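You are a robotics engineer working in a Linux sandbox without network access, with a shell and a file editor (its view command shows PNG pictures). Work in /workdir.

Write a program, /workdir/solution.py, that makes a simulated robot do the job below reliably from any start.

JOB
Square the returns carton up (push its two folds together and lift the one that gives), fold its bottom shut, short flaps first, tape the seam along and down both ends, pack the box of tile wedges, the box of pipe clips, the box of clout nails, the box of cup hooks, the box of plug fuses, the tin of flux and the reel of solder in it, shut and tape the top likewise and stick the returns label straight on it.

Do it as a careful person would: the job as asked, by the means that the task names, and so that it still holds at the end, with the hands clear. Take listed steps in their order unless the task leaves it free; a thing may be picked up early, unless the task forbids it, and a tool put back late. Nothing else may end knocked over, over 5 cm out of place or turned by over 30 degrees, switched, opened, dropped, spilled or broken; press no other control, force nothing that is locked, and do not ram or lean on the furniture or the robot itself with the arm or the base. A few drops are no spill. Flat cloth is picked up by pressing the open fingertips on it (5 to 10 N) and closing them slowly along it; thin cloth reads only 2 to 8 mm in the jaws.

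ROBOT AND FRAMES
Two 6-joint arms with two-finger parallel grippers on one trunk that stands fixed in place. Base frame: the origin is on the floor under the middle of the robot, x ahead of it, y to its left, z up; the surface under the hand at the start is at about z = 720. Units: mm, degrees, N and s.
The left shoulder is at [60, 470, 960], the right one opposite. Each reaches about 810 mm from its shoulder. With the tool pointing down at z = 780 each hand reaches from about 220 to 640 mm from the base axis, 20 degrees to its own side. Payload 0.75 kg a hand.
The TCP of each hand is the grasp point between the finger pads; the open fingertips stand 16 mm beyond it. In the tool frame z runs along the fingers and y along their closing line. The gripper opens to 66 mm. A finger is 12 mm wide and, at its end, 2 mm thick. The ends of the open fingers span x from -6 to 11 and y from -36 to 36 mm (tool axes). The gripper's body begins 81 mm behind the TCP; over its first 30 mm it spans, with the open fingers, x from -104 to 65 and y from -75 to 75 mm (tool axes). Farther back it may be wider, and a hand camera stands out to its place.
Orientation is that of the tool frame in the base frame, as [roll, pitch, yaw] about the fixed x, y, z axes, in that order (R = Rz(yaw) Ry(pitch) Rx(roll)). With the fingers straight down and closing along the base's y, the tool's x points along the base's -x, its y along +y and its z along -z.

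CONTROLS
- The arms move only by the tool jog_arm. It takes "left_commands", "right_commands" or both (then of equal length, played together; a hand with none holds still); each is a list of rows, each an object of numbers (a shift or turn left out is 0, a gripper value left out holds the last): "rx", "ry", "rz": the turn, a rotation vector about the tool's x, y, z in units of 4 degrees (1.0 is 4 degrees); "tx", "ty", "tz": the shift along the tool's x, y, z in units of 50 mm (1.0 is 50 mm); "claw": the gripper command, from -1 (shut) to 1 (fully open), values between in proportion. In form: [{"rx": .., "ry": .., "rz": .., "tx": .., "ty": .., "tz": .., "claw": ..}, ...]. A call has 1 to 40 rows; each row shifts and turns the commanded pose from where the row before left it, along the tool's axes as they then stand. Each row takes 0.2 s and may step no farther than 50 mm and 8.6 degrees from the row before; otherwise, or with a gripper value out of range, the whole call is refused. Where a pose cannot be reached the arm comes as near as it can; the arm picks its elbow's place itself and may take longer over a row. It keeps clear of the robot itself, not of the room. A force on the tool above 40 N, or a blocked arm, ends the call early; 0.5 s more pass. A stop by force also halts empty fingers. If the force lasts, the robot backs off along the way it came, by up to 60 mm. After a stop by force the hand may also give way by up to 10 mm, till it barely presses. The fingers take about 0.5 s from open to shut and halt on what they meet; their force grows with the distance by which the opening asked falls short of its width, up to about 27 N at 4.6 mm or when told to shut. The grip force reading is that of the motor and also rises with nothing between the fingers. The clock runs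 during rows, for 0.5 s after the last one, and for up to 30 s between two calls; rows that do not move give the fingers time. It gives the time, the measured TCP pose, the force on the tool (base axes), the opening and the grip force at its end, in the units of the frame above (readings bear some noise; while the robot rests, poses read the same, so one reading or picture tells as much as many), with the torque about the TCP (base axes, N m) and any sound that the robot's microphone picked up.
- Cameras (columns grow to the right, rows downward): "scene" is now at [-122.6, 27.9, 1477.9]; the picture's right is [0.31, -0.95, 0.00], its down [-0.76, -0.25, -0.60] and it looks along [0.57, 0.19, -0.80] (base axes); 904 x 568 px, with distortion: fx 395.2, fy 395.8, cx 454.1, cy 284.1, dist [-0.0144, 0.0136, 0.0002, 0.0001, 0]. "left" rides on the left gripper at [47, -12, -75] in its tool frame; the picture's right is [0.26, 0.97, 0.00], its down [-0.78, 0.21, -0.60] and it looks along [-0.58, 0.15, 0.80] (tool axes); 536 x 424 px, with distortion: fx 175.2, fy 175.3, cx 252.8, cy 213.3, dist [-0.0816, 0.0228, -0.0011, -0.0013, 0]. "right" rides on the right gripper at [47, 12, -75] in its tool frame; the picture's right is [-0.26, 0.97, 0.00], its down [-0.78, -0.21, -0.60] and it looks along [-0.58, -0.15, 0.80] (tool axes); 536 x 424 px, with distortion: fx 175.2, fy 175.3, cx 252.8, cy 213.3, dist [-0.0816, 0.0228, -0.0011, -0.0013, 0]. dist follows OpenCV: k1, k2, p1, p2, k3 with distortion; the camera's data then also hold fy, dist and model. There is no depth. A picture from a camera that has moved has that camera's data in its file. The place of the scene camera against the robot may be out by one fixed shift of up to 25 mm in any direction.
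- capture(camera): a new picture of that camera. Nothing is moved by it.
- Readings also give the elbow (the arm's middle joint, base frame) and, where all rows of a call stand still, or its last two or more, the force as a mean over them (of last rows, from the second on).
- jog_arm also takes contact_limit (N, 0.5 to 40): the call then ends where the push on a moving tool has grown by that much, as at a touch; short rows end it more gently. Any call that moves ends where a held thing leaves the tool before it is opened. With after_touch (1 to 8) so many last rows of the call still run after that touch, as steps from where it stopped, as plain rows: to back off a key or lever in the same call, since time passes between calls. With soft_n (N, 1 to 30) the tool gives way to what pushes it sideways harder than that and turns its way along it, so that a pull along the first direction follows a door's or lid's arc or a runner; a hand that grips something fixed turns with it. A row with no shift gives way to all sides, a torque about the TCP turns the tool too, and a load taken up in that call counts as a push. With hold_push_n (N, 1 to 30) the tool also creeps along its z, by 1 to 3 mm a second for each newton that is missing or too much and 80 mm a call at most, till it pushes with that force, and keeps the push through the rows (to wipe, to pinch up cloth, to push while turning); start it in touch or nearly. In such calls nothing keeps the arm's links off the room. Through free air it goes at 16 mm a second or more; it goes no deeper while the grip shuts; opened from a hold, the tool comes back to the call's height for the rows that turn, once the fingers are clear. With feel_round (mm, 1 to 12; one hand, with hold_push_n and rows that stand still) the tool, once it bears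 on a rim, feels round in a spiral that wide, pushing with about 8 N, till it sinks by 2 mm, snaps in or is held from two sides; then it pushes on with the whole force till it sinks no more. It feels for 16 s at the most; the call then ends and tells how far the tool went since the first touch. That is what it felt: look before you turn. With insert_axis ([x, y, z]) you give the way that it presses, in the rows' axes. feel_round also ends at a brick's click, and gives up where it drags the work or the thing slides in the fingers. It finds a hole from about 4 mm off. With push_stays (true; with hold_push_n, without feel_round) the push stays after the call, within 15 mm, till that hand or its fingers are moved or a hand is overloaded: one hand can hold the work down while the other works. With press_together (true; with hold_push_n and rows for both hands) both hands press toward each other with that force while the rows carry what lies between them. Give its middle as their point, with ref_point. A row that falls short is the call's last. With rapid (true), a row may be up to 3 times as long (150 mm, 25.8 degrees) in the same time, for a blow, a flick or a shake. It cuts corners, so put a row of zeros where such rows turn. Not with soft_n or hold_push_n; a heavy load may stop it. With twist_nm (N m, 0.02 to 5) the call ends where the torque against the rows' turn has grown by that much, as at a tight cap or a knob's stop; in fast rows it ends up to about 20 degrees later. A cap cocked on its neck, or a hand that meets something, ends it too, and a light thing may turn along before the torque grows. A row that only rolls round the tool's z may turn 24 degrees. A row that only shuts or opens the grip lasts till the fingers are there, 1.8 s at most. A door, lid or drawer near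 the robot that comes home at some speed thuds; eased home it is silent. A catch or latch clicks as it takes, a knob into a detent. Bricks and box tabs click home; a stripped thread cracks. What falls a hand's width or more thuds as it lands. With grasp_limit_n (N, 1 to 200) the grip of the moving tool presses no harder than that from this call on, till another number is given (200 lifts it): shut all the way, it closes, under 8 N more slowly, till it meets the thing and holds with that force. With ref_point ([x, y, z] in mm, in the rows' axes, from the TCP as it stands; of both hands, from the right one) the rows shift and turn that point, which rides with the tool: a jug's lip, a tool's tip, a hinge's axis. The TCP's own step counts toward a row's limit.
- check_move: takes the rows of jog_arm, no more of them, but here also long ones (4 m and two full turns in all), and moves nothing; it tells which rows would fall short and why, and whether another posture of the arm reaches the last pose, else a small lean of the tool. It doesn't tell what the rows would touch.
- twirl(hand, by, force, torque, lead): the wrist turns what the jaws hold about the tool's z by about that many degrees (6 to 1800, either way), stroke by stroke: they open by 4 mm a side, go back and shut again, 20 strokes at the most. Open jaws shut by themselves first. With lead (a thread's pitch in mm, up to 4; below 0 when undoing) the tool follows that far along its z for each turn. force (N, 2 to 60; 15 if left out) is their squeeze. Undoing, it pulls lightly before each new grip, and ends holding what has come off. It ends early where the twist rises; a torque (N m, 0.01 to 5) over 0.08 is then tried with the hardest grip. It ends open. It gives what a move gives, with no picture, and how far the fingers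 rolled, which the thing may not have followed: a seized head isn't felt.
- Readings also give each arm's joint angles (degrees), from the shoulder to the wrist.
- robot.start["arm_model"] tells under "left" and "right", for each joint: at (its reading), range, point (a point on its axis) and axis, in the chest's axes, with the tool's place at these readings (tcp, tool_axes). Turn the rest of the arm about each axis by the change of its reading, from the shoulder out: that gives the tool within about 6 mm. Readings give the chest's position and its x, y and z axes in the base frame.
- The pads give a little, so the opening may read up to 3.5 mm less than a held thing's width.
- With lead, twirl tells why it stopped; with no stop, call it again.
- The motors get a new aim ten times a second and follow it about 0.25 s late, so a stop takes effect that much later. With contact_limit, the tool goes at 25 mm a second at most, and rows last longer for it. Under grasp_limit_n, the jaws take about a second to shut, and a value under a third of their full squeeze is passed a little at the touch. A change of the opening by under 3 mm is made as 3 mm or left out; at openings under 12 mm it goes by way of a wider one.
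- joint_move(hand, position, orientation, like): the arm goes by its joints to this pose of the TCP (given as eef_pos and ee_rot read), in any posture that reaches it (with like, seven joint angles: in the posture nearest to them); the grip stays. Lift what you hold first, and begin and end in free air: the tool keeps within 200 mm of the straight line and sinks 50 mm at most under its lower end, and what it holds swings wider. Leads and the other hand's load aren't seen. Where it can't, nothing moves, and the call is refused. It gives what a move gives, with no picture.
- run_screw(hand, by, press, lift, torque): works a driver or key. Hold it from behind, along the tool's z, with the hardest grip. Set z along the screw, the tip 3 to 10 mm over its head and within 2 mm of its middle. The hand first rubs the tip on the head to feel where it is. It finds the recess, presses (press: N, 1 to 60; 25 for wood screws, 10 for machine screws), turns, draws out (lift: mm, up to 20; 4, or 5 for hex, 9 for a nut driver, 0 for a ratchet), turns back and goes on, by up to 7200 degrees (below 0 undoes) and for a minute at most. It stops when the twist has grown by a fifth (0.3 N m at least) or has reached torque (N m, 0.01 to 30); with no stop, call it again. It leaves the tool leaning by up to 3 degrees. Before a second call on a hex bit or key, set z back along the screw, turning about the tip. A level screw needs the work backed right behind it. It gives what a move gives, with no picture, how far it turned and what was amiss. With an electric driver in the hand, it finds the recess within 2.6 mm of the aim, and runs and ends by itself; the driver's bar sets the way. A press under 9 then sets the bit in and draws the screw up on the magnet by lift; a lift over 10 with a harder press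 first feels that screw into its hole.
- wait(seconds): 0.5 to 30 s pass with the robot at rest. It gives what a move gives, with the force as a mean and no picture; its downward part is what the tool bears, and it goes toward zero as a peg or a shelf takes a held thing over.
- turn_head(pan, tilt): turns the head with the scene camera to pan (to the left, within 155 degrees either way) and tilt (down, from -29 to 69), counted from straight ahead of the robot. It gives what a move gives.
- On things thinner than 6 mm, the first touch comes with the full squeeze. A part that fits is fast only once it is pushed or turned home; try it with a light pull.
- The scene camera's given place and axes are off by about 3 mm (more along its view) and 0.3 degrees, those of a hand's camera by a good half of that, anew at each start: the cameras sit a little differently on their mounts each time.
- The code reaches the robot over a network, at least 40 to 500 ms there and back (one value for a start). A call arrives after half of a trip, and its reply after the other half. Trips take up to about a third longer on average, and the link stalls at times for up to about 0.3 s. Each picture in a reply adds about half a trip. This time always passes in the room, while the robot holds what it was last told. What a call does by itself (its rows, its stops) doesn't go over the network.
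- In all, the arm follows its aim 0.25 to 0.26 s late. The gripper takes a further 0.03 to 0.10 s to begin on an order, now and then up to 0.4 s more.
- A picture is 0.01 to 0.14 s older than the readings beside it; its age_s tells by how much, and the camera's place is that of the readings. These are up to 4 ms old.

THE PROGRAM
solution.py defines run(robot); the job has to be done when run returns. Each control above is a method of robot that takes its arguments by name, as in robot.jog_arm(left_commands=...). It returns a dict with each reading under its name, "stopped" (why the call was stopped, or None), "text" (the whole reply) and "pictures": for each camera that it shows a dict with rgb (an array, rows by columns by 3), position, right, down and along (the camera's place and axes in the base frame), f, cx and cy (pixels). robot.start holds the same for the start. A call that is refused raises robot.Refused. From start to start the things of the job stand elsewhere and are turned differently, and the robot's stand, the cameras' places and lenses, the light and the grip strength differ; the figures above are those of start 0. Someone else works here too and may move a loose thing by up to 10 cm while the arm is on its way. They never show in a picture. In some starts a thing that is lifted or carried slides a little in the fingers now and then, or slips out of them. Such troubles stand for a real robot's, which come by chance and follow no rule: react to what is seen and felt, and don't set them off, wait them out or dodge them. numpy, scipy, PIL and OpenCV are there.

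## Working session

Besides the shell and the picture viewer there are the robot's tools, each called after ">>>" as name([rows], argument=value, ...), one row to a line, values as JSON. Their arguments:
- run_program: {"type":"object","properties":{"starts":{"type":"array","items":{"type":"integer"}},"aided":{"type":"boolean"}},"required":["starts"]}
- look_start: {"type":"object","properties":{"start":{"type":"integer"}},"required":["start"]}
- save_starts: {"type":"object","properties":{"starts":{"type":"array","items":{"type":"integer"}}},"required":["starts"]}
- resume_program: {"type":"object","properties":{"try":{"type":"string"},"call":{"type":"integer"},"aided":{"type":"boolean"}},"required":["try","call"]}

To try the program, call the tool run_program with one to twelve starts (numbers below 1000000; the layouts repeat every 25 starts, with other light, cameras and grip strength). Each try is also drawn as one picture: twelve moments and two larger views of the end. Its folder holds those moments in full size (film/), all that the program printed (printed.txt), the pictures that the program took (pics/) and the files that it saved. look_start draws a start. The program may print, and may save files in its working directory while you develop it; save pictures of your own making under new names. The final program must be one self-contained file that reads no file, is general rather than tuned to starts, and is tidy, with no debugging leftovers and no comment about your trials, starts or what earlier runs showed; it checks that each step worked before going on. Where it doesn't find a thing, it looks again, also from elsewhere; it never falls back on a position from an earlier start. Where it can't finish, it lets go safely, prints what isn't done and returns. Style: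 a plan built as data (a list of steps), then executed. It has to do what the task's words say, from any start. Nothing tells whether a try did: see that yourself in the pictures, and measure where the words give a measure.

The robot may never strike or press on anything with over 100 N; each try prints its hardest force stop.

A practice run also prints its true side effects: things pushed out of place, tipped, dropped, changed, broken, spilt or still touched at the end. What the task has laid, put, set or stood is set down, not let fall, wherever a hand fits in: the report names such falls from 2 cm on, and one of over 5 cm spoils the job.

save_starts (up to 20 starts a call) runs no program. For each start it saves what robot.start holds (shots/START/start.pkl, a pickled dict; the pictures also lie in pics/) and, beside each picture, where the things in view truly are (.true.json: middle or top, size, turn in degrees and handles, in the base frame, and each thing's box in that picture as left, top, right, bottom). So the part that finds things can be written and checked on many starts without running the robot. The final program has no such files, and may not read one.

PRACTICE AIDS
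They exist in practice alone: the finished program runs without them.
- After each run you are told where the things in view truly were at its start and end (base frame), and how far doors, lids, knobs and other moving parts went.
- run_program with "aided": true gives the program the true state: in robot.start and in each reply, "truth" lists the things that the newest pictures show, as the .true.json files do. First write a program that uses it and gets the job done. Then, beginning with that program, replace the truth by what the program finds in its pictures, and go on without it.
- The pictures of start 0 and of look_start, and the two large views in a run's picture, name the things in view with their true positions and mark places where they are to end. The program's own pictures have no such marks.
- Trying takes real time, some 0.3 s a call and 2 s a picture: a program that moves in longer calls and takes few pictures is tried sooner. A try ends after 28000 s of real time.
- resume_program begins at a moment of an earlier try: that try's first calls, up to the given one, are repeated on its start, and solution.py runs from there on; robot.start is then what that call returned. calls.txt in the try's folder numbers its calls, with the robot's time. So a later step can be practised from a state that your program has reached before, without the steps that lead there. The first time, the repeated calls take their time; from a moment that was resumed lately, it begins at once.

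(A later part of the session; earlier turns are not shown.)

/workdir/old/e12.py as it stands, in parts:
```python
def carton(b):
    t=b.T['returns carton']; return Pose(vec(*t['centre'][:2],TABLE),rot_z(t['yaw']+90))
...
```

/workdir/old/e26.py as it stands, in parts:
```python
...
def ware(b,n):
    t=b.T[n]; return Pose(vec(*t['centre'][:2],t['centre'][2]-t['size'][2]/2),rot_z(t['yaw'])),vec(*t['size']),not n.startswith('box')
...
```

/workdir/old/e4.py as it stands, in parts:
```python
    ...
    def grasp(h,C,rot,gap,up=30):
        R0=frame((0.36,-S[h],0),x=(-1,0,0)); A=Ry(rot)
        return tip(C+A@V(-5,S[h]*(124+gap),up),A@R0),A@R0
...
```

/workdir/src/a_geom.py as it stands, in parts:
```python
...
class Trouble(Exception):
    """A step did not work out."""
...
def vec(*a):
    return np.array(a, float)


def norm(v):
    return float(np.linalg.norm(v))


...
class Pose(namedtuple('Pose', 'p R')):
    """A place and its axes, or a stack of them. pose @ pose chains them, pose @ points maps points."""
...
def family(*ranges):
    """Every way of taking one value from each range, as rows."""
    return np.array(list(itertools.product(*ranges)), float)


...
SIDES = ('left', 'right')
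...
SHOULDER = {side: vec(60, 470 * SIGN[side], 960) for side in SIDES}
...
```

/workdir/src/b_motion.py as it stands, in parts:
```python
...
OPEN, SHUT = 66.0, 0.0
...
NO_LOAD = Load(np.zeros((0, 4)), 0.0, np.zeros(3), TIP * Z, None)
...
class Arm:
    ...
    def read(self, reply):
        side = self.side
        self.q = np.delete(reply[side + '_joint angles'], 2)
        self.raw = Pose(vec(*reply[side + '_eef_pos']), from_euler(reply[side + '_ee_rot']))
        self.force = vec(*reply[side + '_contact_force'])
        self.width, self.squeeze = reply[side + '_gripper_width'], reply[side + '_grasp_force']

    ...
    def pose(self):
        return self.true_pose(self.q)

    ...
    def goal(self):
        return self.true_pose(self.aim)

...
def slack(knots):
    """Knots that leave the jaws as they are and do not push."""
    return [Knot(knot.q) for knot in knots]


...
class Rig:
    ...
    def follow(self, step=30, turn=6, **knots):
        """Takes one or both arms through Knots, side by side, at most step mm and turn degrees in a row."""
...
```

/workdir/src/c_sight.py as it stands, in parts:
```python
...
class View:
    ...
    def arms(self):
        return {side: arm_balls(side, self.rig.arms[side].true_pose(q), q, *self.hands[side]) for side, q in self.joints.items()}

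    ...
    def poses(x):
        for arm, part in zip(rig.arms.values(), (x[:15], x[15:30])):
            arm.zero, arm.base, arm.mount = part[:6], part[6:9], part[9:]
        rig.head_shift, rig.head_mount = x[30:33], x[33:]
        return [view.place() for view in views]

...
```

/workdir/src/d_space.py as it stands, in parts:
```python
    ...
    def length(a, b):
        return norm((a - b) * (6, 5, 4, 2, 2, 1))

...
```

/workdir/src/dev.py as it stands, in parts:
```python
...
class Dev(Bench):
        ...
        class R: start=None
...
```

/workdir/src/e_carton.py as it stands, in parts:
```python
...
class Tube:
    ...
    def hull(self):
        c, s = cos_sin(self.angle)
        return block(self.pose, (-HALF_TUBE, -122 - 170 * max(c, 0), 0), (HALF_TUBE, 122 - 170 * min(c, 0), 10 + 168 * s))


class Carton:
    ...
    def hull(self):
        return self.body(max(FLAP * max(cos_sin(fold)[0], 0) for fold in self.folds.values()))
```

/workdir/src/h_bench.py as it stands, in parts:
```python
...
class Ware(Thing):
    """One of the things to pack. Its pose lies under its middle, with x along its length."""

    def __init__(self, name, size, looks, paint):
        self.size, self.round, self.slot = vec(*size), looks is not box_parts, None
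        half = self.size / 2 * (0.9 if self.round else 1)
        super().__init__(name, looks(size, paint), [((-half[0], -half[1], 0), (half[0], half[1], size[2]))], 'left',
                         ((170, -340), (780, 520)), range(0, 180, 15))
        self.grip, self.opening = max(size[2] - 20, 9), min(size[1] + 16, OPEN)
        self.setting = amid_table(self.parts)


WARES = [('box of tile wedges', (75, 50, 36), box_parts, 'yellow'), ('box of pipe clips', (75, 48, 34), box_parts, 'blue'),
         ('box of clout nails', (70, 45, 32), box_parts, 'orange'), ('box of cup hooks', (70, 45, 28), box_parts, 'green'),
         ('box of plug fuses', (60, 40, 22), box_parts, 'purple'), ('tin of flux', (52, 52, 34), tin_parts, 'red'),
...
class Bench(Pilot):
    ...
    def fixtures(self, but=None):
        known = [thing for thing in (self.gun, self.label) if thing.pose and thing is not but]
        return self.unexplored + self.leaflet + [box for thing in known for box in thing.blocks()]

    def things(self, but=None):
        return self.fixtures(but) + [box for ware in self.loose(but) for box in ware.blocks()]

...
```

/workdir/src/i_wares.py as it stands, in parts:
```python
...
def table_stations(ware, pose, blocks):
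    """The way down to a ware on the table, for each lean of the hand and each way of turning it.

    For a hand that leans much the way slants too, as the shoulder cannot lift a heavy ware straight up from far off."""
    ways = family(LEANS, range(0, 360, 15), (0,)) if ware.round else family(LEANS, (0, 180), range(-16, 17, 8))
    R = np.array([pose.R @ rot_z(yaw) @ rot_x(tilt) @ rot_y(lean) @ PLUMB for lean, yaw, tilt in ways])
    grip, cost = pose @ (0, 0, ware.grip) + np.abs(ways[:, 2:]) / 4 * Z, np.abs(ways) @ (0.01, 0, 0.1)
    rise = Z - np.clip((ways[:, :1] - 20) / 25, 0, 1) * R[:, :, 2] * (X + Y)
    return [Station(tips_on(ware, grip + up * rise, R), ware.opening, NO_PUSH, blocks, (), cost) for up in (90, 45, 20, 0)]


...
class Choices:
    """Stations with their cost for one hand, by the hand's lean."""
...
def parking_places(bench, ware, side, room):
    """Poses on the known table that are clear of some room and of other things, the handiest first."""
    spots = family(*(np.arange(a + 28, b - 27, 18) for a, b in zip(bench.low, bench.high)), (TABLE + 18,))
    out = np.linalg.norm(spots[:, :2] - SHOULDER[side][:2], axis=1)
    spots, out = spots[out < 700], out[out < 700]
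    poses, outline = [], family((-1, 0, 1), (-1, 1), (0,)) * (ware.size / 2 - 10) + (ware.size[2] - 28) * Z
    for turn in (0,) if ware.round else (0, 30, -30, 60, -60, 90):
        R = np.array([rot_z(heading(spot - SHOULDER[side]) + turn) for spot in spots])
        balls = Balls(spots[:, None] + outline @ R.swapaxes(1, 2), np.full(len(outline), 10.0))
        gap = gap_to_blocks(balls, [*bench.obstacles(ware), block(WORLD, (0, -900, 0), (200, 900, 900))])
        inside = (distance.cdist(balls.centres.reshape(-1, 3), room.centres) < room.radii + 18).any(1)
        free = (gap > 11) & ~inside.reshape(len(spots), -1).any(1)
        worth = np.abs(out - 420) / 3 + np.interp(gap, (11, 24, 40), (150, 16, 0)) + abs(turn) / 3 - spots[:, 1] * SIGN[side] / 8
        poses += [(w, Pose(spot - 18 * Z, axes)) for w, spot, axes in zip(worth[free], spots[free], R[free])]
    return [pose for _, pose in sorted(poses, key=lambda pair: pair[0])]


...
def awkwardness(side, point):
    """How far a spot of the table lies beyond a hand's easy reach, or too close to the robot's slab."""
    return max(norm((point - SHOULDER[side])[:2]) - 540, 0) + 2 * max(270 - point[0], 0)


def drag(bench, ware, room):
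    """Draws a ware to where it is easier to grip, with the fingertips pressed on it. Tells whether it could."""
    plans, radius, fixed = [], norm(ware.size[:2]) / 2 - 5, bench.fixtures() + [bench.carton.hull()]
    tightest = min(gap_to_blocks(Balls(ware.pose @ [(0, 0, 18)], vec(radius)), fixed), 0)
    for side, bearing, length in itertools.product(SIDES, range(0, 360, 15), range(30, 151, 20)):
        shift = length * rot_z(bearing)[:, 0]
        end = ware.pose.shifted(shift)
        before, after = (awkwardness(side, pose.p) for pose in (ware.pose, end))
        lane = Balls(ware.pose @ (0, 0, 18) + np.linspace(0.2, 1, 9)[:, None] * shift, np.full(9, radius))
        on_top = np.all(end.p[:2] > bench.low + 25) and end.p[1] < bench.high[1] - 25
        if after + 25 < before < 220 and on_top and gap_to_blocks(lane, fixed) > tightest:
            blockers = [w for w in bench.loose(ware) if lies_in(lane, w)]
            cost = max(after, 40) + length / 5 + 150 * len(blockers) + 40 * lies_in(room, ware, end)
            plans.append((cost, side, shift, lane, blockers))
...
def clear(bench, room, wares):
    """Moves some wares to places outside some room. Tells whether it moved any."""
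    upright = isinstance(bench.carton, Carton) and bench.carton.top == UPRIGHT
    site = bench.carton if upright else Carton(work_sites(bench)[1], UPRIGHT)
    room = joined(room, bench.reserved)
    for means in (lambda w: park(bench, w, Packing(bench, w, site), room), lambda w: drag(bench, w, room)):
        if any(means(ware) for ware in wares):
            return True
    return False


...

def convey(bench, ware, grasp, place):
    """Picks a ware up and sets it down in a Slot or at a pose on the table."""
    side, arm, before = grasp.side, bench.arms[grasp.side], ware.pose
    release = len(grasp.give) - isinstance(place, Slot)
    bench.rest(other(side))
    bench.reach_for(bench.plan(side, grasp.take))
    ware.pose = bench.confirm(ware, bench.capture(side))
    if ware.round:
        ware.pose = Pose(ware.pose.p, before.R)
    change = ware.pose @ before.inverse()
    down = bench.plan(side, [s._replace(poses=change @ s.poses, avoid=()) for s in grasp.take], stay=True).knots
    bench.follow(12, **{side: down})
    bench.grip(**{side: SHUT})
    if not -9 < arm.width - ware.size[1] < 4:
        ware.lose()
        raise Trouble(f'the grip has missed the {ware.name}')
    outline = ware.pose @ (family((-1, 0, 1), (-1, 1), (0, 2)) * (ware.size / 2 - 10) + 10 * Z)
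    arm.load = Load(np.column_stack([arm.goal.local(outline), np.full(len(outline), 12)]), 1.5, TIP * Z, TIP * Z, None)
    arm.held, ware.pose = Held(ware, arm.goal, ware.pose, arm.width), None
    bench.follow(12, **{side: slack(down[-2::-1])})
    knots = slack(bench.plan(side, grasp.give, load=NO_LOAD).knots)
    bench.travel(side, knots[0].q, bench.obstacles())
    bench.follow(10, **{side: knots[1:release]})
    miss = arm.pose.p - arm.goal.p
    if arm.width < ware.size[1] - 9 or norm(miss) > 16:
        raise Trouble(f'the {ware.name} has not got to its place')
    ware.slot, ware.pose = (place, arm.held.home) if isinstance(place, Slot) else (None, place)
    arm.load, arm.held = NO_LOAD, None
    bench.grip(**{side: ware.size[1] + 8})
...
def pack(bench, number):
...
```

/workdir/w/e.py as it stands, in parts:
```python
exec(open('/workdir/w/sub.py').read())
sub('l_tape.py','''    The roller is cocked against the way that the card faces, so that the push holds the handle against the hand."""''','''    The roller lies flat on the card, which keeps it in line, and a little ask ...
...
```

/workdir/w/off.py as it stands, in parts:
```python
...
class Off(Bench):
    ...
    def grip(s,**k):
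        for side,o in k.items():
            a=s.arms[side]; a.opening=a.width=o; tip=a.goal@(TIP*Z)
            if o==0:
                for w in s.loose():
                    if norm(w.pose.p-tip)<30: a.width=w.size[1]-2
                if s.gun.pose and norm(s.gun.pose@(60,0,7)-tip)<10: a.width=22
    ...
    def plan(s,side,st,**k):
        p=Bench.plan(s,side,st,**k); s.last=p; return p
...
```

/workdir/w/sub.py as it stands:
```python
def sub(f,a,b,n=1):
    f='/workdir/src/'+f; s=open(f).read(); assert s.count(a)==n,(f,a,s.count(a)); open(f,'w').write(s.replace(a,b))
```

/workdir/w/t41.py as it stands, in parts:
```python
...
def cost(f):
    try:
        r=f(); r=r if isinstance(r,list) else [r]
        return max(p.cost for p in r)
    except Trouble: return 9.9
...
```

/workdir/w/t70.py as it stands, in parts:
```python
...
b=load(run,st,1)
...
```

```bash
cd /workdir; sed -n 60,270p src/h_bench.py; cat src/e_carton.py
```

```text
    def loose(self, but=None):
        """The wares that lie on the table."""
        return [ware for ware in self.wares if ware.pose and ware.slot is None and ware is not but]

    def fixtures(self, but=None):
        known = [thing for thing in (self.gun, self.label) if thing.pose and thing is not but]
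        return self.unexplored + self.leaflet + [box for thing in known for box in thing.blocks()]

    def things(self, but=None):
        return self.fixtures(but) + [box for ware in self.loose(but) for box in ware.blocks()]

    def obstacles(self, but=None):
        return self.things(but) + ([self.carton.hull()] if self.carton else [])

    def reach_for(self, *paths):
        for path in paths:
            self.approach(path, self.obstacles())

    def rest(self, *sides):
        for side in sides or SIDES:
            self.travel(side, REST, self.obstacles())
            if not self.arms[side].exact and not self.arms[side].load.weight:
                self.pin(side)

    def capture(self, camera):
        return View(self, camera, self.call('capture', camera=camera)['pictures'][camera])

    def look(self):
        """A picture of the table with the arms out of the way."""
        self.rest()
        return self.capture('scene')

    def peek(self, side, point, toward=None):
        """A picture of a point from a hand camera near it, if need be from a given side of it."""
        poses = []
        for bearing, slope in family(range(0, 360, 30), (35, 55, 80)):
            back = rot_z(bearing) @ rot_y(-slope) @ X
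            hidden = screens(self.carton.hull(), point + 230 * back, point + 25 * back)
            if back @ toward > 0.45 if toward is not None else not hidden:
                turns = [frame(-back, x=X + 0.01) @ rot_z(roll) @ rot_y(45) for roll in range(0, 360, 30)]
                poses += [Pose(point + 230 * back - R @ HAND_CAMERA, R) for R in turns]
        self.reach_for(self.plan(side, [Station(stack(poses), OPEN, NO_PUSH, self.obstacles() + [TOP])], want=30))
        return self.capture(side)

    def look_at(self, *spots):
        """Pictures of spots on the table, each from the nearer hand that can get there."""
        views = []
        for x, y in spots:
            for side in SIDES if y > 0 else SIDES[::-1]:
                with suppress(OutOfReach):
                    views.append(self.peek(side, vec(x, y, TABLE + 20)))
                    self.rest(side)
                    break
        return views

    def sight(self, thing, views, pose=None, slack=6, size=110):
        """How a thing suits the best of some pictures, near a pose or else near where it was last seen."""
        pose, views = pose or thing.pose, [view.behind(self.carton.hull()) for view in views]
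        return fit(lambda: thing.parts, best_views(views, pose @ thing.middle, 4), pose, slack=slack, size=size, leash=30)

    def find(self, thing, views):
        """Searches some pictures for a thing, round its whereabouts if they are known. Tells whether it showed."""
        thing.lose()
        area = thing.area if thing.near is None else (thing.near[:2] - 135, thing.near[:2] + 135)
        views, taken, fits = [view.behind(self.carton.hull()) for view in views], self.obstacles()[len(self.unexplored):], []
        for pose in search(thing.parts, views, *area, thing.yaws, 20):
            if gap_to_blocks(Balls((pose @ thing.middle)[None], np.zeros(1)), taken) > 12:
                alone = self.sight(thing, views, pose, slack=12, size=70)
                patches, _ = patches_for(thing.setting, best_views(views, alone.pose.p, 9), alone.pose, 0, 70)
                amid = verdict(patches, thing.setting, alone.pose)
                if amid.merit > 0.55 and all(f.seen > 0.45 and f.quality > POOR for f in (alone, amid)):
                    fits.append(amid)
        if fits:
            thing.pose = self.sight(thing, views, max(fits, key=lambda f: f.merit).pose, slack=4).pose
        return bool(fits)

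    def find_again(self, thing, view):
        """Searches a picture for a thing and makes sure of it with a hand's camera. At last it searches the whole table."""
        spot = thing.pose @ thing.middle if self.find(thing, [view]) else thing.near
        if spot is not None and self.find(thing, [view, *self.look_at(spot[:2])]):
            return
        near, thing.near = thing.near, None
        if not self.find(thing, [view, *self.look_at(*ALL_OVER)]):
            thing.near = near
            raise Trouble(f'the {thing.name} is nowhere to be seen')

    def review(self, *things):
        """Looks whether the carton and some things, or else all unpacked wares, are still where they were."""
        view = self.look()
        self.follow_carton(view)
        things = things or [ware for ware in self.wares if ware.slot is None]
        for thing in things:
            seen = thing.pose and self.sight(thing, [view])
            if seen and seen.seen > 0.6 and seen.quality < POOR:
                thing.lose()
            elif seen and seen.seen > 0.6 and norm(seen.pose.p - thing.pose.p) > 6:
                thing.pose = seen.pose
        for thing in things:
            if not thing.pose:
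                self.find_again(thing, view)
        return view

    def confirm(self, thing, view):
        """The pose at which a picture from close by shows a thing. It has to be about the known one."""
        seen = self.sight(thing, [view], size=150)
        if seen.quality < POOR or norm(seen.pose.p - thing.pose.p) > 25:
            self.find(thing, [view])
            raise Trouble(f'the {thing.name} is not where it was')
        return seen.pose

    def sight_carton(self, view, pose=None, shape=()):
        """How the carton suits a picture. Where a shape tells the long flaps' folds, they are fitted too."""
        carton = self.carton
        if isinstance(carton, Tube):
            return fit(tube_parts, [view], pose or carton.pose, (carton.angle,), size=260)
        return fit(lambda *folds: carton_parts(carton.top, {**carton.folds, **dict(zip(LONG, folds))}), [view],
                   pose or carton.pose, shape, size=260)

    def follow_carton(self, view):
        """Updates the carton from a picture; it may have been shifted."""
        carton = self.carton
        seen = self.sight_carton(view)
        if seen.quality < 0.72 or norm(seen.pose.p - carton.pose.p) > 20:
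            tries = [self.sight_carton(view, carton.pose @ slid(*shift, 0)) for shift in family((-60, 60), (-60, 60))]
            seen = max([seen, *tries], key=lambda f: f.weight)
        if seen.quality < 0.6:
            raise Trouble('the carton does not look as it should')
        carton.pose = seen.pose
        if isinstance(carton, Tube):
            carton.angle = max(abs(seen.shape[0]), 2)


# ---------------------------------------------------------------- getting ready

SURVEY = np.array([[25, -10, 145, 70, 45, 15], [-5, -15, 150, 100, 30, -110], [55, 25, 120, 75, -65, -45],
                   [30, -10, 130, 160, 35, 40], [35, 40, 55, 165, -85, 150], [20, 0, 100, 50, 55, 140],
                   [70, 10, 125, -80, 80, 120], [65, 10, 130, -80, 40, 0], [70, 20, 115, -60, 95, -40],
                   [40, 15, 60, -5, 95, 10], [10, 45, 70, 85, 90, -30], [5, -5, 110, -50, 35, -60]], float)


def survey(bench):
    """Calibrates arms and cameras on pictures from many postures, and finds every thing in them."""
    bench.call('turn_head', pan=-5, tilt=52)
    views = [bench.look()]
    for side in SIDES:
        for q in SURVEY:
            bench.travel(side, q, bench.obstacles())
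            views.append(bench.capture(side))
        bench.rest(side)
    matches = find_matches(views)
    if calibrate(bench, views, matches) < 500:
        raise Trouble('the pictures have too little in common')
    for camera in ('scene', *SIDES):
        bench.whites[camera] = table_colour([view for view in views if view.camera == camera])
    views[0] = bench.look()
    bench.carton = Tube(search(tube_parts(2), views[:1], (220, -240), (560, 160), range(-40, 41, 5), 1)[0], 2)
    bench.follow_carton(views[0])
    for thing in (bench.label, bench.gun, *bench.wares):
        if not bench.find(thing, views):
            bench.find_again(thing, views[0])
        if thing is bench.label:
            note_leaflet(bench, triangulated(views, matches))
    level(bench, views)
    take_stock(bench)


def note_leaflet(bench, spots):
    """The leaflet leans at the back, left of the label. Spots on its face tell where."""
    x, _, z = spots[np.all(np.abs(spots - (800, 100, 880)) < (240, 200, 100), axis=1)].T
    if len(x) < 30:
        raise Trouble('the back of the table does not show')
    foot = np.median(x - (z - TABLE) * math.tan(math.radians(LEAFLET_LEAN)))
    face = Pose(vec(foot - 10, 0, TABLE), rot_y(LEAFLET_LEAN))
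    bench.leaflet, bench.high = [block(face, (0, bench.label.pose.p[1] + 90, 0), (200, 600, 330))], vec(foot - 15, 900)


def take_stock(bench):
    """Notes the gun's place, and how far the things show the table to reach."""
    bench.unexplored, bench.gun_home = [], bench.gun.pose
    spread = np.concatenate([corners(box) for box in bench.obstacles()[len(bench.leaflet):]])[:, :2]
    bench.low, bench.high[1] = spread.min(0), spread[:, 1].max()


def level(bench, views):
    """Corrects the heights of arms and cameras, so that the wares are seen to stand on the table."""
    close = [view for view in views if view.camera == 'left']
    lift = np.median([fit(lambda up, parts=ware.parts: [part._replace(points=part.points + up * Z) for part in parts],
                          best_views(close, ware.pose @ ware.middle, 7), ware.pose, (0,), slack=6, size=110).shape[0]
                      for ware in bench.wares])
    for shift in (bench.left.base, bench.right.base, bench.head_shift):
        shift[2] -= np.clip(lift, -8, 8)
    for view in views:
        view.place()
    for thing in (bench.label, bench.gun, *bench.wares):
        thing.pose = bench.sight(thing, [view for view in views if view.camera != other(thing.side)], slack=4).pose


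def check_survey(bench):
    bench.review(bench.label, bench.gun, *bench.wares)


def work_sites(bench):
    """Where the carton stands to have its bottom shut, to be packed and to have its top shut."""
    x = bench.low[0] + 125
    packing = on_table(max(x, 345), np.interp(x, (345, 420), (-25, 20)), np.interp(x, (345, 420), (160, 150)))
    return on_table(max(x, 389), -62, 163), packing, on_table(max(x, 412), -55, 152)


# ---------------------------------------------------------------- the carton

HALF_LENGTH, HALF_WIDTH, BOARD, FLAP = 122.0, 87.0, 4.0, 86.0
BOTTOM_UP, UPRIGHT = 189.0, 105.0
NEAR, FAR, LEFT, RIGHT = 0, 180, -90, 90
SHORT, LONG = (NEAR, FAR), (LEFT, RIGHT)
HALF_TUBE = 137.0


class Tube:
    """The carton lying open-ended on a long wall. Its pose lies under that wall's middle, with x away from the robot.

    The short walls rise by an angle from the right: 0 is flat and 90 square."""

    def __init__(self, pose, angle):
        self.pose, self.angle = pose, angle

    def hull(self):
        c, s = cos_sin(self.angle)
        return block(self.pose, (-HALF_TUBE, -122 - 170 * max(c, 0), 0), (HALF_TUBE, 122 - 170 * min(c, 0), 10 + 168 * s))


class Carton:
    """The standing carton. Its pose lies on the table under its middle, with x along the seam and toward the robot.

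    An upper flap is named by the heading of its wall in those axes. Its fold is 0 upright and 90 shut."""

    def __init__(self, pose, top):
        self.pose, self.top = pose, top
        self.folds = dict.fromkeys(SHORT + LONG, 0.0)

    def hinge(self, flap):
        """Axes in the middle of a flap's crease: x outward, z up."""
        out, height = (HALF_LENGTH, self.top - 6) if flap in SHORT else (HALF_WIDTH, self.top - 2)
        return self.pose @ Pose(rot_z(flap) @ vec(out, 0, height), rot_z(flap))

    def flap(self, flap, fold):
        """Axes of a folded flap: x out of its outer face, z from the crease to its edge."""
        return self.hinge(flap) @ turned(rot_y(-fold))

    def flap_block(self, flap, fold=None):
        half = HALF_WIDTH - 4 if flap in SHORT else HALF_LENGTH - 1
        return block(self.flap(flap, self.folds[flap] if fold is None else fold), (-2, -half, 0), (2, half, FLAP))

    def walls(self):
        return [block(self.hinge(flap), (-2, -half, -self.top), (2, half, 0))
                for flaps, half in ((SHORT, HALF_WIDTH), (LONG, HALF_LENGTH)) for flap in flaps]

    def blocks(self, but=()):
        return self.walls() + [self.flap_block(flap) for flap in self.folds if flap not in but]

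    def body(self, above=0):
        return block(self.pose, (-HALF_LENGTH - 2, -HALF_WIDTH - 2, 0), (HALF_LENGTH + 2, HALF_WIDTH + 2, self.top + above))

    def hull(self):
        return self.body(max(FLAP * max(cos_sin(fold)[0], 0) for fold in self.folds.values()))
```

```bash
cd /workdir; grep -n "table_stations" src/*.py w/off.py | cut -c1-160; cat w/off.py w/t71.py w/st.py
```

```text
src/i_wares.py:40:def table_stations(ware, pose, blocks):
src/i_wares.py:103:        return {side: Choices(self.bench, side, table_stations(self.ware, pose, self.blocks)) for side in SIDES}
src/i_wares.py:132:        take = Choices(bench, side, table_stations(ware, ware.pose, blocks))
src/i_wares.py:137:            grasp = take.to(Choices(bench, side, table_stations(ware, pose, blocks)))
src/i_wares.py:281:            path = bench.plan(side, table_stations(ware, ware.pose, bench.fixtures() + [bench.carton.hull()]), beside=[None])
src/j_tube.py:237:        return any(bench.rate(side, table_stations(ware, ware.pose, blocks)).min() < 3 for side in SIDES)
# offline run of the whole plan on a kinematic robot with perfect (noisy) sight: off.py STARTS [noise] [last step]
import sys,time,traceback,builtins
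exec(open('/workdir/w/lay.py').read().split("if __name__")[0])
S7=pickle.load(open('/workdir/shots/7/start.pkl','rb'))
LAY=pickle.load(open('/workdir/w/layouts.pk','rb'))
class Fake:
    class Refused(Exception): pass
    start=S7
class Off(Bench):
    def call(s,control,**k): s.calls+=1; s.heard+='rip snap'; return {'stopped':None}
    def play(s,knots,tries=3):
        s.calls+=1; s.rows+=len(next(iter(knots.values()))); s.heard+='rip'
        for side,run in knots.items():
            a=s.arms[side]; a.trail+=[k.q for k in run]; a.q=a.aim=a.order=run[-1].q; a.push=run[-1].push
            for k in run:
                if k.opening is not None: a.opening=k.opening
    def pin(s,side): s.arms[side].exact=True
    def grip(s,**k):
        for side,o in k.items():
            a=s.arms[side]; a.opening=a.width=o; tip=a.goal@(TIP*Z)
            if o==0:
                for w in s.loose():
                    if norm(w.pose.p-tip)<30: a.width=w.size[1]-2
                if s.gun.pose and norm(s.gun.pose@(60,0,7)-tip)<10: a.width=22
    def capture(s,c): s.pics+=1
    def review(s,*t):
        for w in s.wares:
            if not w.pose and not w.slot: w.pose=s.was.shifted(2*(w.near-s.was.p))
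        s.look(); s.follow_carton(None)
    def follow_carton(s,v):
        c=s.carton
        if getattr(c,'seen',None) is not c.pose:
            if hasattr(c,'seen') or not isinstance(c,Tube): c.pose=c.pose@slid(*(s.rng.uniform(-1,1,3)*s.noise*(1,1,.35)))
            c.seen=c.pose
    def sight_carton(s,v,pose=None,shape=()): return Fit(s.carton.pose,(53,53),1,1,1,1)
    def confirm(s,t,v): return t.pose
    def find(s,t,v): return False
    def sight(s,t,*a,**k): return Fit(t.pose,(),-1,1,1,1)
    def find_again(s,t,v): pass
    def plan(s,side,st,**k):
        p=Bench.plan(s,side,st,**k); s.last=p; return p
    def reach_for(s,*ps):
        s.worst=max(s.worst,*(p.cost for p in ps)); Bench.reach_for(s,*ps)
def survey_(b):
    L=LAY[b.start]; b.carton=Tube(on_table(*L['carton']),2); b.gun.pose=on_table(*L['gun']); b.label.pose=on_table(*L['label'])
    for w in b.wares: w.pose=on_table(*L[w.name])
    note_leaflet(b,np.tile([max(620,max(w.pose.p[0] for w in b.wares)+55,corners(b.carton.hull())[:,0].max()+40)+92.4,100,880],(40,1))); take_stock(b)
def tape_cover(*a): return 1
def gun_offset(*a): return 0
def sight_tube(b):
    b.look(); b.follow_carton(None)
    if b.carton.angle>8: b.peek('left', b.carton.pose @ (0, 150, 60), b.carton.pose.R[:, 1])
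def feel_table(b,p): pass
def stuck_label(b): b.look(); return Fit(b.carton.pose@Pose(vec(0,40,105),np.eye(3)),(),1,1,1,1)
_convey,_drag=convey,drag
def convey(b,w,g,r):
    b.ev+=f"{'p' if isinstance(r,Slot) else 'T'}{b.wares.index(w)}{g.side[0]}{g.cost:.1f} "; _convey(b,w,g,r)
def drag(b,w,room):
    b.was=p=w.pose; r=_drag(b,w,room)
    if w.pose is not p: b.ev+=f'D{b.wares.index(w)} '
    return r
_draw,_flf=draw,fold_long_flap
def draw(b,g):
    try: _draw(b,g); b.ev+='draw%s%.1f '%(b.last.side[0],b.last.cost)
    except OutOfReach: b.ev+='NODRAW '; raise
def fold_long_flap(b,side,flap,places,later=()):
    p=_flf(b,side,flap,places,later)
    if len(places)>2: b.ev+='L%d '%b.carton.pose.local(b.left.goal@(TIP*Z))[0]
    return p
_cf=check_folded
def check_folded(b,side,flap,fold):
    _cf(b,side,flap,fold)
    if fold==HELD: b.right.q=moved('right',[Knot(b.right.q)],b.carton.pose.R@(15,0,-11))[0].q
def one(start,noise=0,last=99,verbose=False):
    b=Off(Fake); b.start=start; b.calls=b.rows=b.pics=0; b.noise=noise; b.rng=np.random.default_rng(start+100*int(noise)); b.ev=''; t=time.process_time(); b.hist=[]
    for i,st in enumerate(PLAN[:last+1]):
        b.worst=0; p0=b.carton and b.carton.pose
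        try:
            (survey_ if i==0 else st.act)(b)
            if i: st.check(b)
        except Trouble as e:
            b.ev+=f'FAIL[{i} {st.words}: {e}]'
            if verbose: traceback.print_exc()
            break
        if st.act is lay_out and b.carton.pose is not p0: b.ev+='K(%d,%d,%d) '%(*(b.carton.pose.p-p0.p)[:2],yaw_of(b.carton.pose)-yaw_of(p0))
        if b.worst>2.5 and 'pack' not in st.words: b.ev+=f'!{i}:{b.worst:.1f} '
        b.hist.append([w.pose for w in b.wares])
    print(start,b.ev,f'| {b.rows*.2+b.calls*.6:.0f}s {b.pics}pics cpu{time.process_time()-t:.0f}',flush=True); return b
if __name__=='__main__':
    starts=eval(sys.argv[1]); starts=[starts] if isinstance(starts,int) else list(starts); a=[float(sys.argv[2]) if len(sys.argv)>2 else 0,int(sys.argv[3]) if len(sys.argv)>3 else 99]
    if len(starts)==1: one(starts[0],*a,True)
    else:
        import multiprocessing as mp
        def job(s):
            try: one(s,*a)
            except Exception: print(s,traceback.format_exc()[-600:])
        with mp.Pool(2) as P: P.map(job,starts,1)
# offline clear_table from a real state: t71.py RUN START
import sys
A=sys.argv[1:]; sys.argv=sys.argv[:1]
exec(open('/workdir/w/off.py').read().rsplit("if __name__",1)[0])
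import base64
LAST=ONCE=0; RESUME=RESUME0=b''
_g=dict(globals()); os.chdir('/workdir/w/dry'); exec(open('/workdir/w/st.py').read(),_g)
d=_g['load'](int(A[0]),int(A[1]),1)
def survey_(b):
    b.carton=Tube(Pose(d.carton.pose.p,d.carton.pose.R),2)
    for t,u in zip((b.gun,b.label,*b.wares),(d.gun,d.label,*d.wares)): t.pose=Pose(u.pose.p,u.pose.R)
    b.leaflet=[Block(Pose(f.pose.p,f.pose.R),f.half) for f in d.leaflet]; b.high=d.high.copy(); take_stock(b)
for n in (0,3,4): one(19,n,15,True)
# load(run,start,step) -> Dev bench at that state (offline)
exec(open('/workdir/w/lib.py').read())
import base64
LAST=ONCE=0; RESUME=RESUME0=b''
os.chdir('/workdir/w/dry'); exec(open('/workdir/src/dev.py').read())
def load(run,start,step):
    global RESUME,RESUME0
    n,a,b=pickle.load(open(f'/workdir/runs/{run:03d}_start{start}/state{step:02d}.pk','rb')); RESUME,RESUME0=base64.b64encode(a),base64.b64encode(b)
    r=_R(); r.start=None; d=Dev(r); B[:]=[d]; d.say=print; return d
```

```bash
cd /workdir; grep -h -A1 "hand sees" runs/09[5-9]*/log.txt runs/10*/log.txt | grep convey | sed -E 's/.* e (-?[0-9]+),(-?[0-9]+),(-?[0-9]+).*/\3/' | sort -n | uniq -c | tr '\n' ' '; echo
cat > w/ed.py <<'Q'
exec(open('/workdir/w/sub.py').read())
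sub('i_wares.py','''def table_stations(ware, pose, blocks):
    """The way down to a ware on the table, for each lean of the hand and each way of turning it.

    For a hand that leans much the way slants too, as the shoulder cannot lift a heavy ware straight up from far off."""
''','''def outstretch(side, point):
    return norm((point - SHOULDER[side])[:2])


def table_stations(side, ware, pose, blocks):
    """The way down to a ware on the table, for each lean of the hand and each way of turning it.

    For a hand that leans much the way slants too, which spares the shoulder."""
''')
sub('i_wares.py','''    rise = Z - np.clip(''','''    cost += math.inf if outstretch(side, pose.p) > ware.reach else 0
    rise = Z - np.clip(''')
sub('i_wares.py','table_stations(self.ware, pose, self.blocks)','table_stations(side, self.ware, pose, self.blocks)')
sub('i_wares.py','Choices(bench, side, table_stations(ware, ware.pose, blocks))','Choices(bench, side, table_stations(side, ware, ware.pose, blocks))')
sub('i_wares.py','Choices(bench, side, table_stations(ware, pose, blocks))','Choices(bench, side, table_stations(side, ware, pose, blocks))')
sub('i_wares.py','table_stations(ware, ware.pose, bench.fixtures() + [bench.carton.hull()]), beside=[None])','table_stations(side, ware, ware.pose, fixed), beside=[None])')
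sub('i_wares.py','''Tells whether it could."""
    for side in SIDES:
        try:
            path = bench.plan(side, table''','''Tells whether it could."""
    fixed = bench.fixtures() + [bench.carton.hull()]
    for side in SIDES:
        try:
            path = bench.plan(side, table''')
sub('i_wares.py','max(norm((point - SHOULDER[side])[:2]) - 540, 0)','max(outstretch(side, point) - 540, 0)')
sub('j_tube.py','table_stations(ware, ware.pose, blocks)','table_stations(side, ware, ware.pose, blocks)')
sub('i_wares.py','''def convey(bench, ware, grasp, place):
    """Picks a ware up and sets it down in a Slot or at a pose on the table."""
    side, arm, before = grasp.side, bench.arms[grasp.side], ware.pose
    release = len(grasp.give) - isinstance(place, Slot)
''','''def pick_up(bench, ware, grasp):
    """Lifts a ware off the table. If it proves too heavy so far out, it is let go and its reach is cut down."""
    side, arm, before = grasp.side, bench.arms[grasp.side], ware.pose
''')
sub('i_wares.py','''    bench.grip(**{side: SHUT})
    if not -9 < arm.width - ware.size[1] < 4:
''','''    if arm.pose.p[2] < arm.goal.p[2] + 14:
        bench.grip(**{side: SHUT})
    if not -9 < arm.width - ware.size[1] < 4:
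''')
sub('i_wares.py','''    bench.follow(12, **{side: slack(down[-2::-1])})
    knots = slack(''','''    bench.follow(12, **{side: slack(down[-2:0:-1])})
    if arm.pose.p[2] < arm.goal.p[2] - 30:
        bench.follow(12, **{side: slack(down[-1:])})
        ware.near, ware.reach, arm.load, arm.held = before.p, outstretch(side, before.p) - 30, NO_LOAD, None
        raise Trouble(f'the {ware.name} is too heavy to lift from there')
    bench.follow(12, **{side: slack(down[:1])})


def convey(bench, ware, grasp, place):
    """Picks a ware up and sets it down in a Slot or at a pose on the table."""
    side, arm, release = grasp.side, bench.arms[grasp.side], len(grasp.give) - isinstance(place, Slot)
    pick_up(bench, ware, grasp)
    knots = slack(''')
sub('h_bench.py','''    """One of the things to pack. Its pose lies under its middle, with x along its length."""

    def __init__(self, name, size, looks, paint):
        self.size, self.round, self.slot = vec(*size), looks is not box_parts, None
''','''    """One of the things to pack. Its pose lies under its middle, with x along its length.

    Its reach is how far from the shoulder an arm can still lift it."""

    def __init__(self, name, size, looks, paint, reach=750):
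        self.size, self.round, self.slot, self.reach = vec(*size), looks is not box_parts, None, reach
''')
sub('h_bench.py',"box_parts, 'orange')","box_parts, 'orange', 635)")
Q
python3 w/ed.py; export OMP_NUM_THREADS=1 OPENBLAS_NUM_THREADS=1; (timeout 500 python3 w/t71.py 104 149 2>&1 | grep -v "^ \|Trace" | cut -c1-250) & (timeout 500 python3 w/off.py 1 0 15 2>&1 | tail -1 | cut -c1-250; timeout 300 python3 w/off.py 24 0 15 2>&1 | tail -1 | cut -c1-250); wait
```

```text
      2 -6       6 -5      11 -4      27 -3      46 -2      47 -1      94 0      46 1      22 2       5 3       1 18       1 22       1 23 
1 T5l1.9 D2 K(0,75,0) !6:5.5 p0l4.3 p1l4.3 p2r2.6 p3l2.4 p4l3.1 p5l2.0 p6l2.4 drawr1.1  | 607s 52pics cpu13
Trouble: a ware cannot be moved out of the way
19 T0l3.8 T1l4.1 D2 FAIL[1 clear the working room: a ware cannot be moved out of the way] | 63s 6pics cpu7
Trouble: a ware cannot be moved out of the way
19 T0l3.8 T1l4.1 D2 FAIL[1 clear the working room: a ware cannot be moved out of the way] | 63s 6pics cpu5
Trouble: a ware cannot be moved out of the way
19 T0l3.8 T1l4.1 D2 FAIL[1 clear the working room: a ware cannot be moved out of the way] | 63s 6pics cpu4
24 T0l3.9 T1l3.7 T2l3.8 K(-30,75,12) !6:5.5 p0l2.6 p1l3.4 p2l3.7 p3l3.5 p4l4.2 p5l2.3 p6l2.4 drawr1.1  | 655s 55pics cpu16
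```

```bash
cd /workdir; cat w/t70.py; python3 w/t70.py 104 149 | tail -5
```

```text
exec(open('/workdir/w/st.py').read())
run,st=int(sys.argv[1]),int(sys.argv[2])
b=load(run,st,1)
bottom, packing, _ = work_sites(b)
bodies = [ground(Carton(bottom.toward(packing, f), UPRIGHT).body(), 25) for f in (0, 0.5, 1)]
gun = [ground(box, 45) for box in b.gun.blocks()]
b.reserved = joined(*bodies, *gun)
pose,room=opening_place(b); print(np.round(pose.p),yaw_of(pose),np.round(b.carton.pose.p),yaw_of(b.carton.pose))
im=np.full((700,1000,3),255,np.uint8)
def px(p): return (int(500-p[1]),int(800-p[0]))
for c,r in zip(*room): cv2.circle(im,px(c),int(r),(200,200,255),-1)
for c,r in zip(*b.reserved): cv2.circle(im,px(c),int(r),(200,255,200),-1)
def box(f,col):
    cv2.polylines(im,[np.array([px(f.pose@(f.half*(i,j,0))) for i,j in((1,1),(1,-1),(-1,-1),(-1,1))])],True,col,2)
for f in b.fixtures(): box(f,(0,0,0))
box(b.carton.hull(),(0,100,200)); box(Tube(pose,2).hull(),(0,0,255))
for w in b.wares:
    for f in w.blocks(): box(f,(255,0,0))
    cv2.putText(im,w.name.split()[-1],px(w.pose.p),0,0.4,(0,0,0))
cv2.rectangle(im,px(b.low),px(b.high),(100,100,100),1)
R=joined(room,b.reserved)
w=b.wares[4]
for side in SIDES:
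    t=Choices(b,side,table_stations(w,w.pose,b.obstacles(w))); print(side,t.best.round(1))
    pl=parking_places(b,w,side,R); print(len(pl))
    for p in pl: cv2.circle(im,px(p.p),3,(0,150,0),-1)
cv2.imwrite('/workdir/w/m.jpg',im)
[353.  41. 720.] 0.0 [368. -34. 720.] -12.203905856824026Traceback (most recent call last):
  File "/workdir/w/t70.py", line 24, in <module>
    t=Choices(b,side,table_stations(w,w.pose,b.obstacles(w))); print(side,t.best.round(1))
                     ~~~~~~~~~~~~~~^^^^^^^^^^^^^^^^^^^^^^^^^
TypeError: table_stations() missing 1 required positional argument: 'blocks'
```

View /workdir/w/m.jpg

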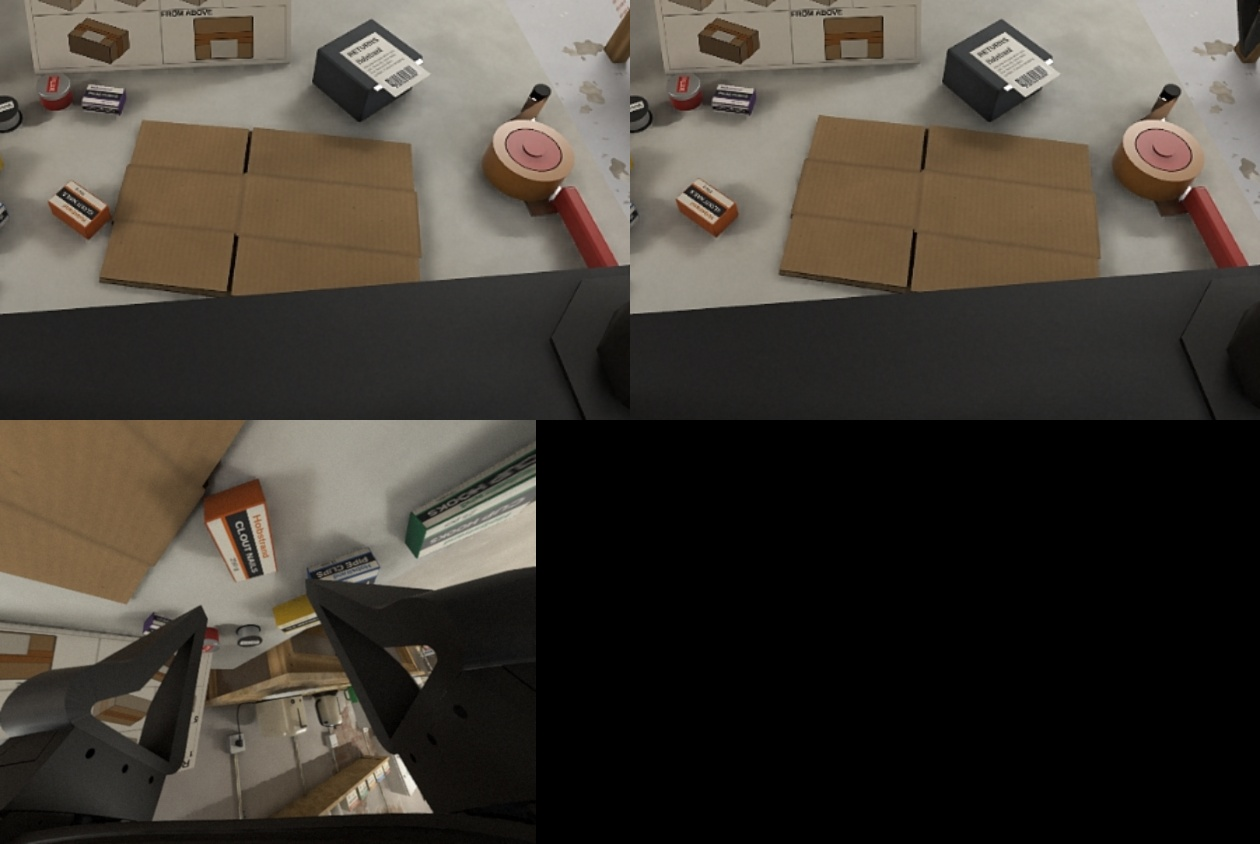

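```bash
cd /workdir; sed -i 's/table_stations(w,/table_stations(side,w,/; s/^w=b.wares\[4\]/w=b.wares[int(sys.argv[3])]/' w/t70.py; python3 w/t70.py 104 149 2 | tail -5; cp w/m.jpg w/m1.jpg; python3 - <<'Q'
import cv2
a=cv2.imread('/workdir/w/m1.jpg'); b=cv2.imread('/workdir/runs/104_start149/pics/077_scene.png')
import numpy as np
o=np.zeros((700+400,1000,3),np.uint8); o[:700]=a; o[700:,:904]=b[100:500]
cv2.imwrite('/workdir/w/m.jpg',o)
Q
```

```text
[353.  41. 720.] 0.0 [368. -34. 720.] -12.203905856824026
left [1.4 1.4 1.4 1.5 1.5 1.6 1.7 1.8 1.9 2.  2.  2.1]
151
right [inf inf inf inf inf inf inf inf inf inf inf inf]
41
```

View /workdir/w/m.jpg

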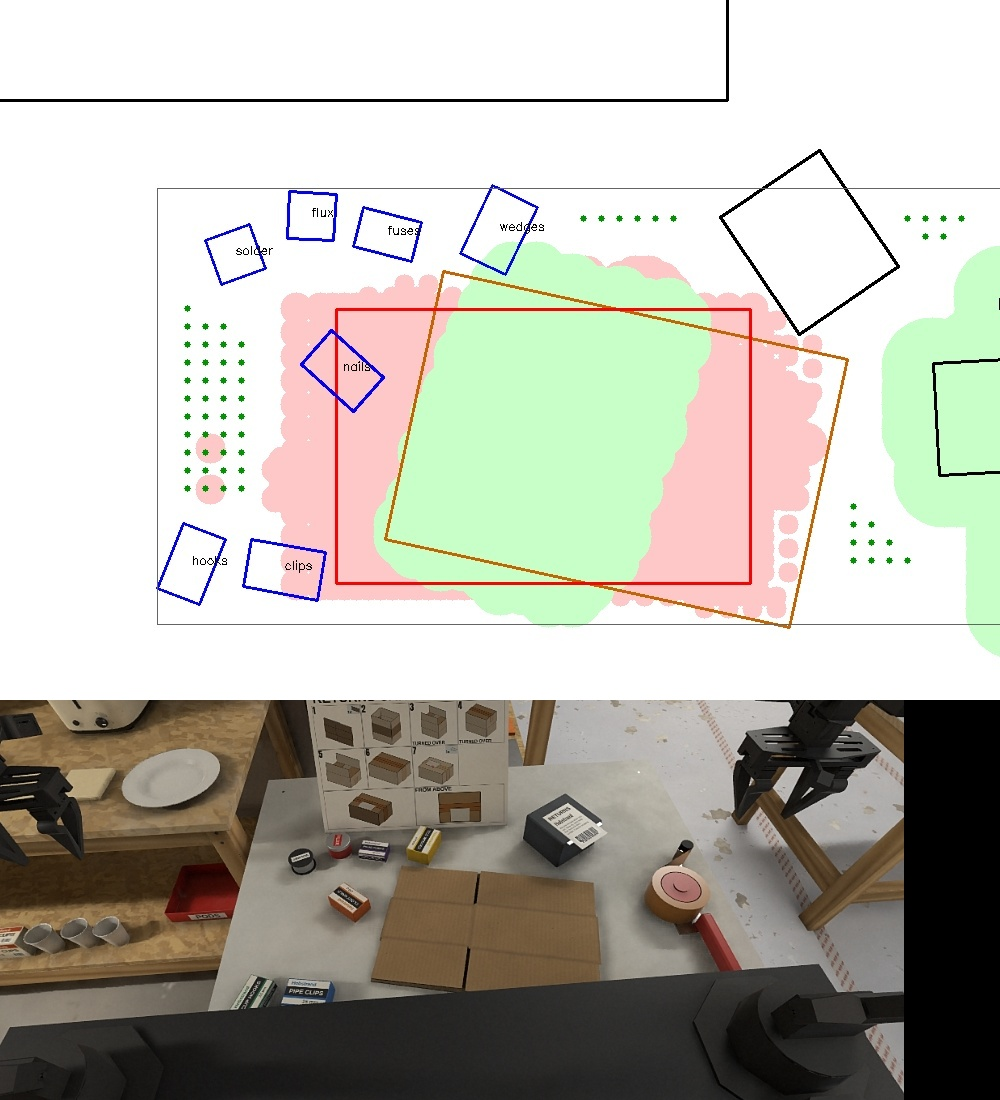

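```bash
cd /workdir; cat > w/ed.py <<'Q'
exec(open('/workdir/w/sub.py').read())
sub('i_wares.py','''        poses += [(w, Pose(spot - 18 * Z, axes)) for w, spot, axes in zip(worth[free], spots[free], R[free])]
    return [pose for _, pose in sorted(poses, key=lambda pair: pair[0])]
''','''        poses += [Pose(spot - 18 * Z, axes) for spot, axes in zip(spots[free], R[free])]
        costs += list(cost[free])
    spots = np.reshape([pose.p for pose in poses], (-1, 3))
    spoilt = (distance.cdist(spots, spots) < 85).sum(1) / max(len(poses), 1)
    return [poses[i] for i in np.argsort(costs + 250 * spoilt)]
''')
sub('i_wares.py','''        worth = np.abs(out - 420)''','''        cost = np.abs(out - 420)''')
sub('i_wares.py','''    poses, outline = [], family(''','''    poses, costs, outline = [], [], family(''')
sub('i_wares.py','''and of other things, the handiest first."""''','''and of other things.

    Those come first that are handy and spoil few of the others."""''')
sub('i_wares.py','''        if any(means(ware) for ware in wares):''','''        if any(means(ware) for ware in sorted(wares, key=lambda w: w.reach)):''')
Q
python3 w/ed.py; export OMP_NUM_THREADS=1 OPENBLAS_NUM_THREADS=1; (timeout 500 python3 w/t71.py 104 149 2>&1 | grep -v "^ \|Trace" | cut -c1-250) & (timeout 500 python3 w/t71.py 104 144 2>&1 | grep -v "^ \|Trace" | cut -c1-250); wait
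```

```text
19 T2l2.3 T1l6.5 T3l2.2 T4l2.2 !1:3.7 K(75,90,-16) !6:5.5 p0l2.7 p1l3.2 p2l1.9 p3l2.5 p4l3.2 p5l2.0 p6l3.1 drawr1.1  | 660s 57pics cpu20
19 T2l2.3 T1l6.5 T3l2.2 T4l2.2 !1:3.7 K(73,92,-17) !6:5.6 p0l2.7 p1l3.2 p2l1.9 p3l2.5 p4l3.2 p5l2.0 p6l3.1 drawr1.1  | 658s 57pics cpu19
19 T2l2.3 T1l6.5 T3l2.2 T4l2.2 !1:3.7 K(78,92,-16) !6:5.6 p0l2.7 p1l3.2 p2l1.9 p3l2.5 p4l3.2 p5l2.0 p6l3.1 drawr1.1  | 656s 57pics cpu15
19 T2l2.2 T0l3.8 D1 D1 T1r3.7 K(-15,75,12) !6:5.5 p0l2.5 p1r3.2 p2l2.0 p3l3.5 p4l4.1 p5l2.3 p6l2.4 drawr1.1  | 682s 57pics cpu21
19 T2l2.2 T0l3.8 D1 D1 T1r3.7 K(-16,77,11) !6:5.6 p0l2.5 p1r3.2 p2l2.0 p3l3.6 p4l4.1 p5l2.3 p6l2.4 drawr1.1  | 682s 57pics cpu19
19 T2l2.2 T0l3.8 D1 D1 T1r3.7 K(-11,77,12) !6:5.6 p0l2.5 p1r3.2 p2l2.0 p3l3.5 p4l4.1 p5l2.3 p6l2.3 drawr1.1  | 680s 57pics cpu18
```

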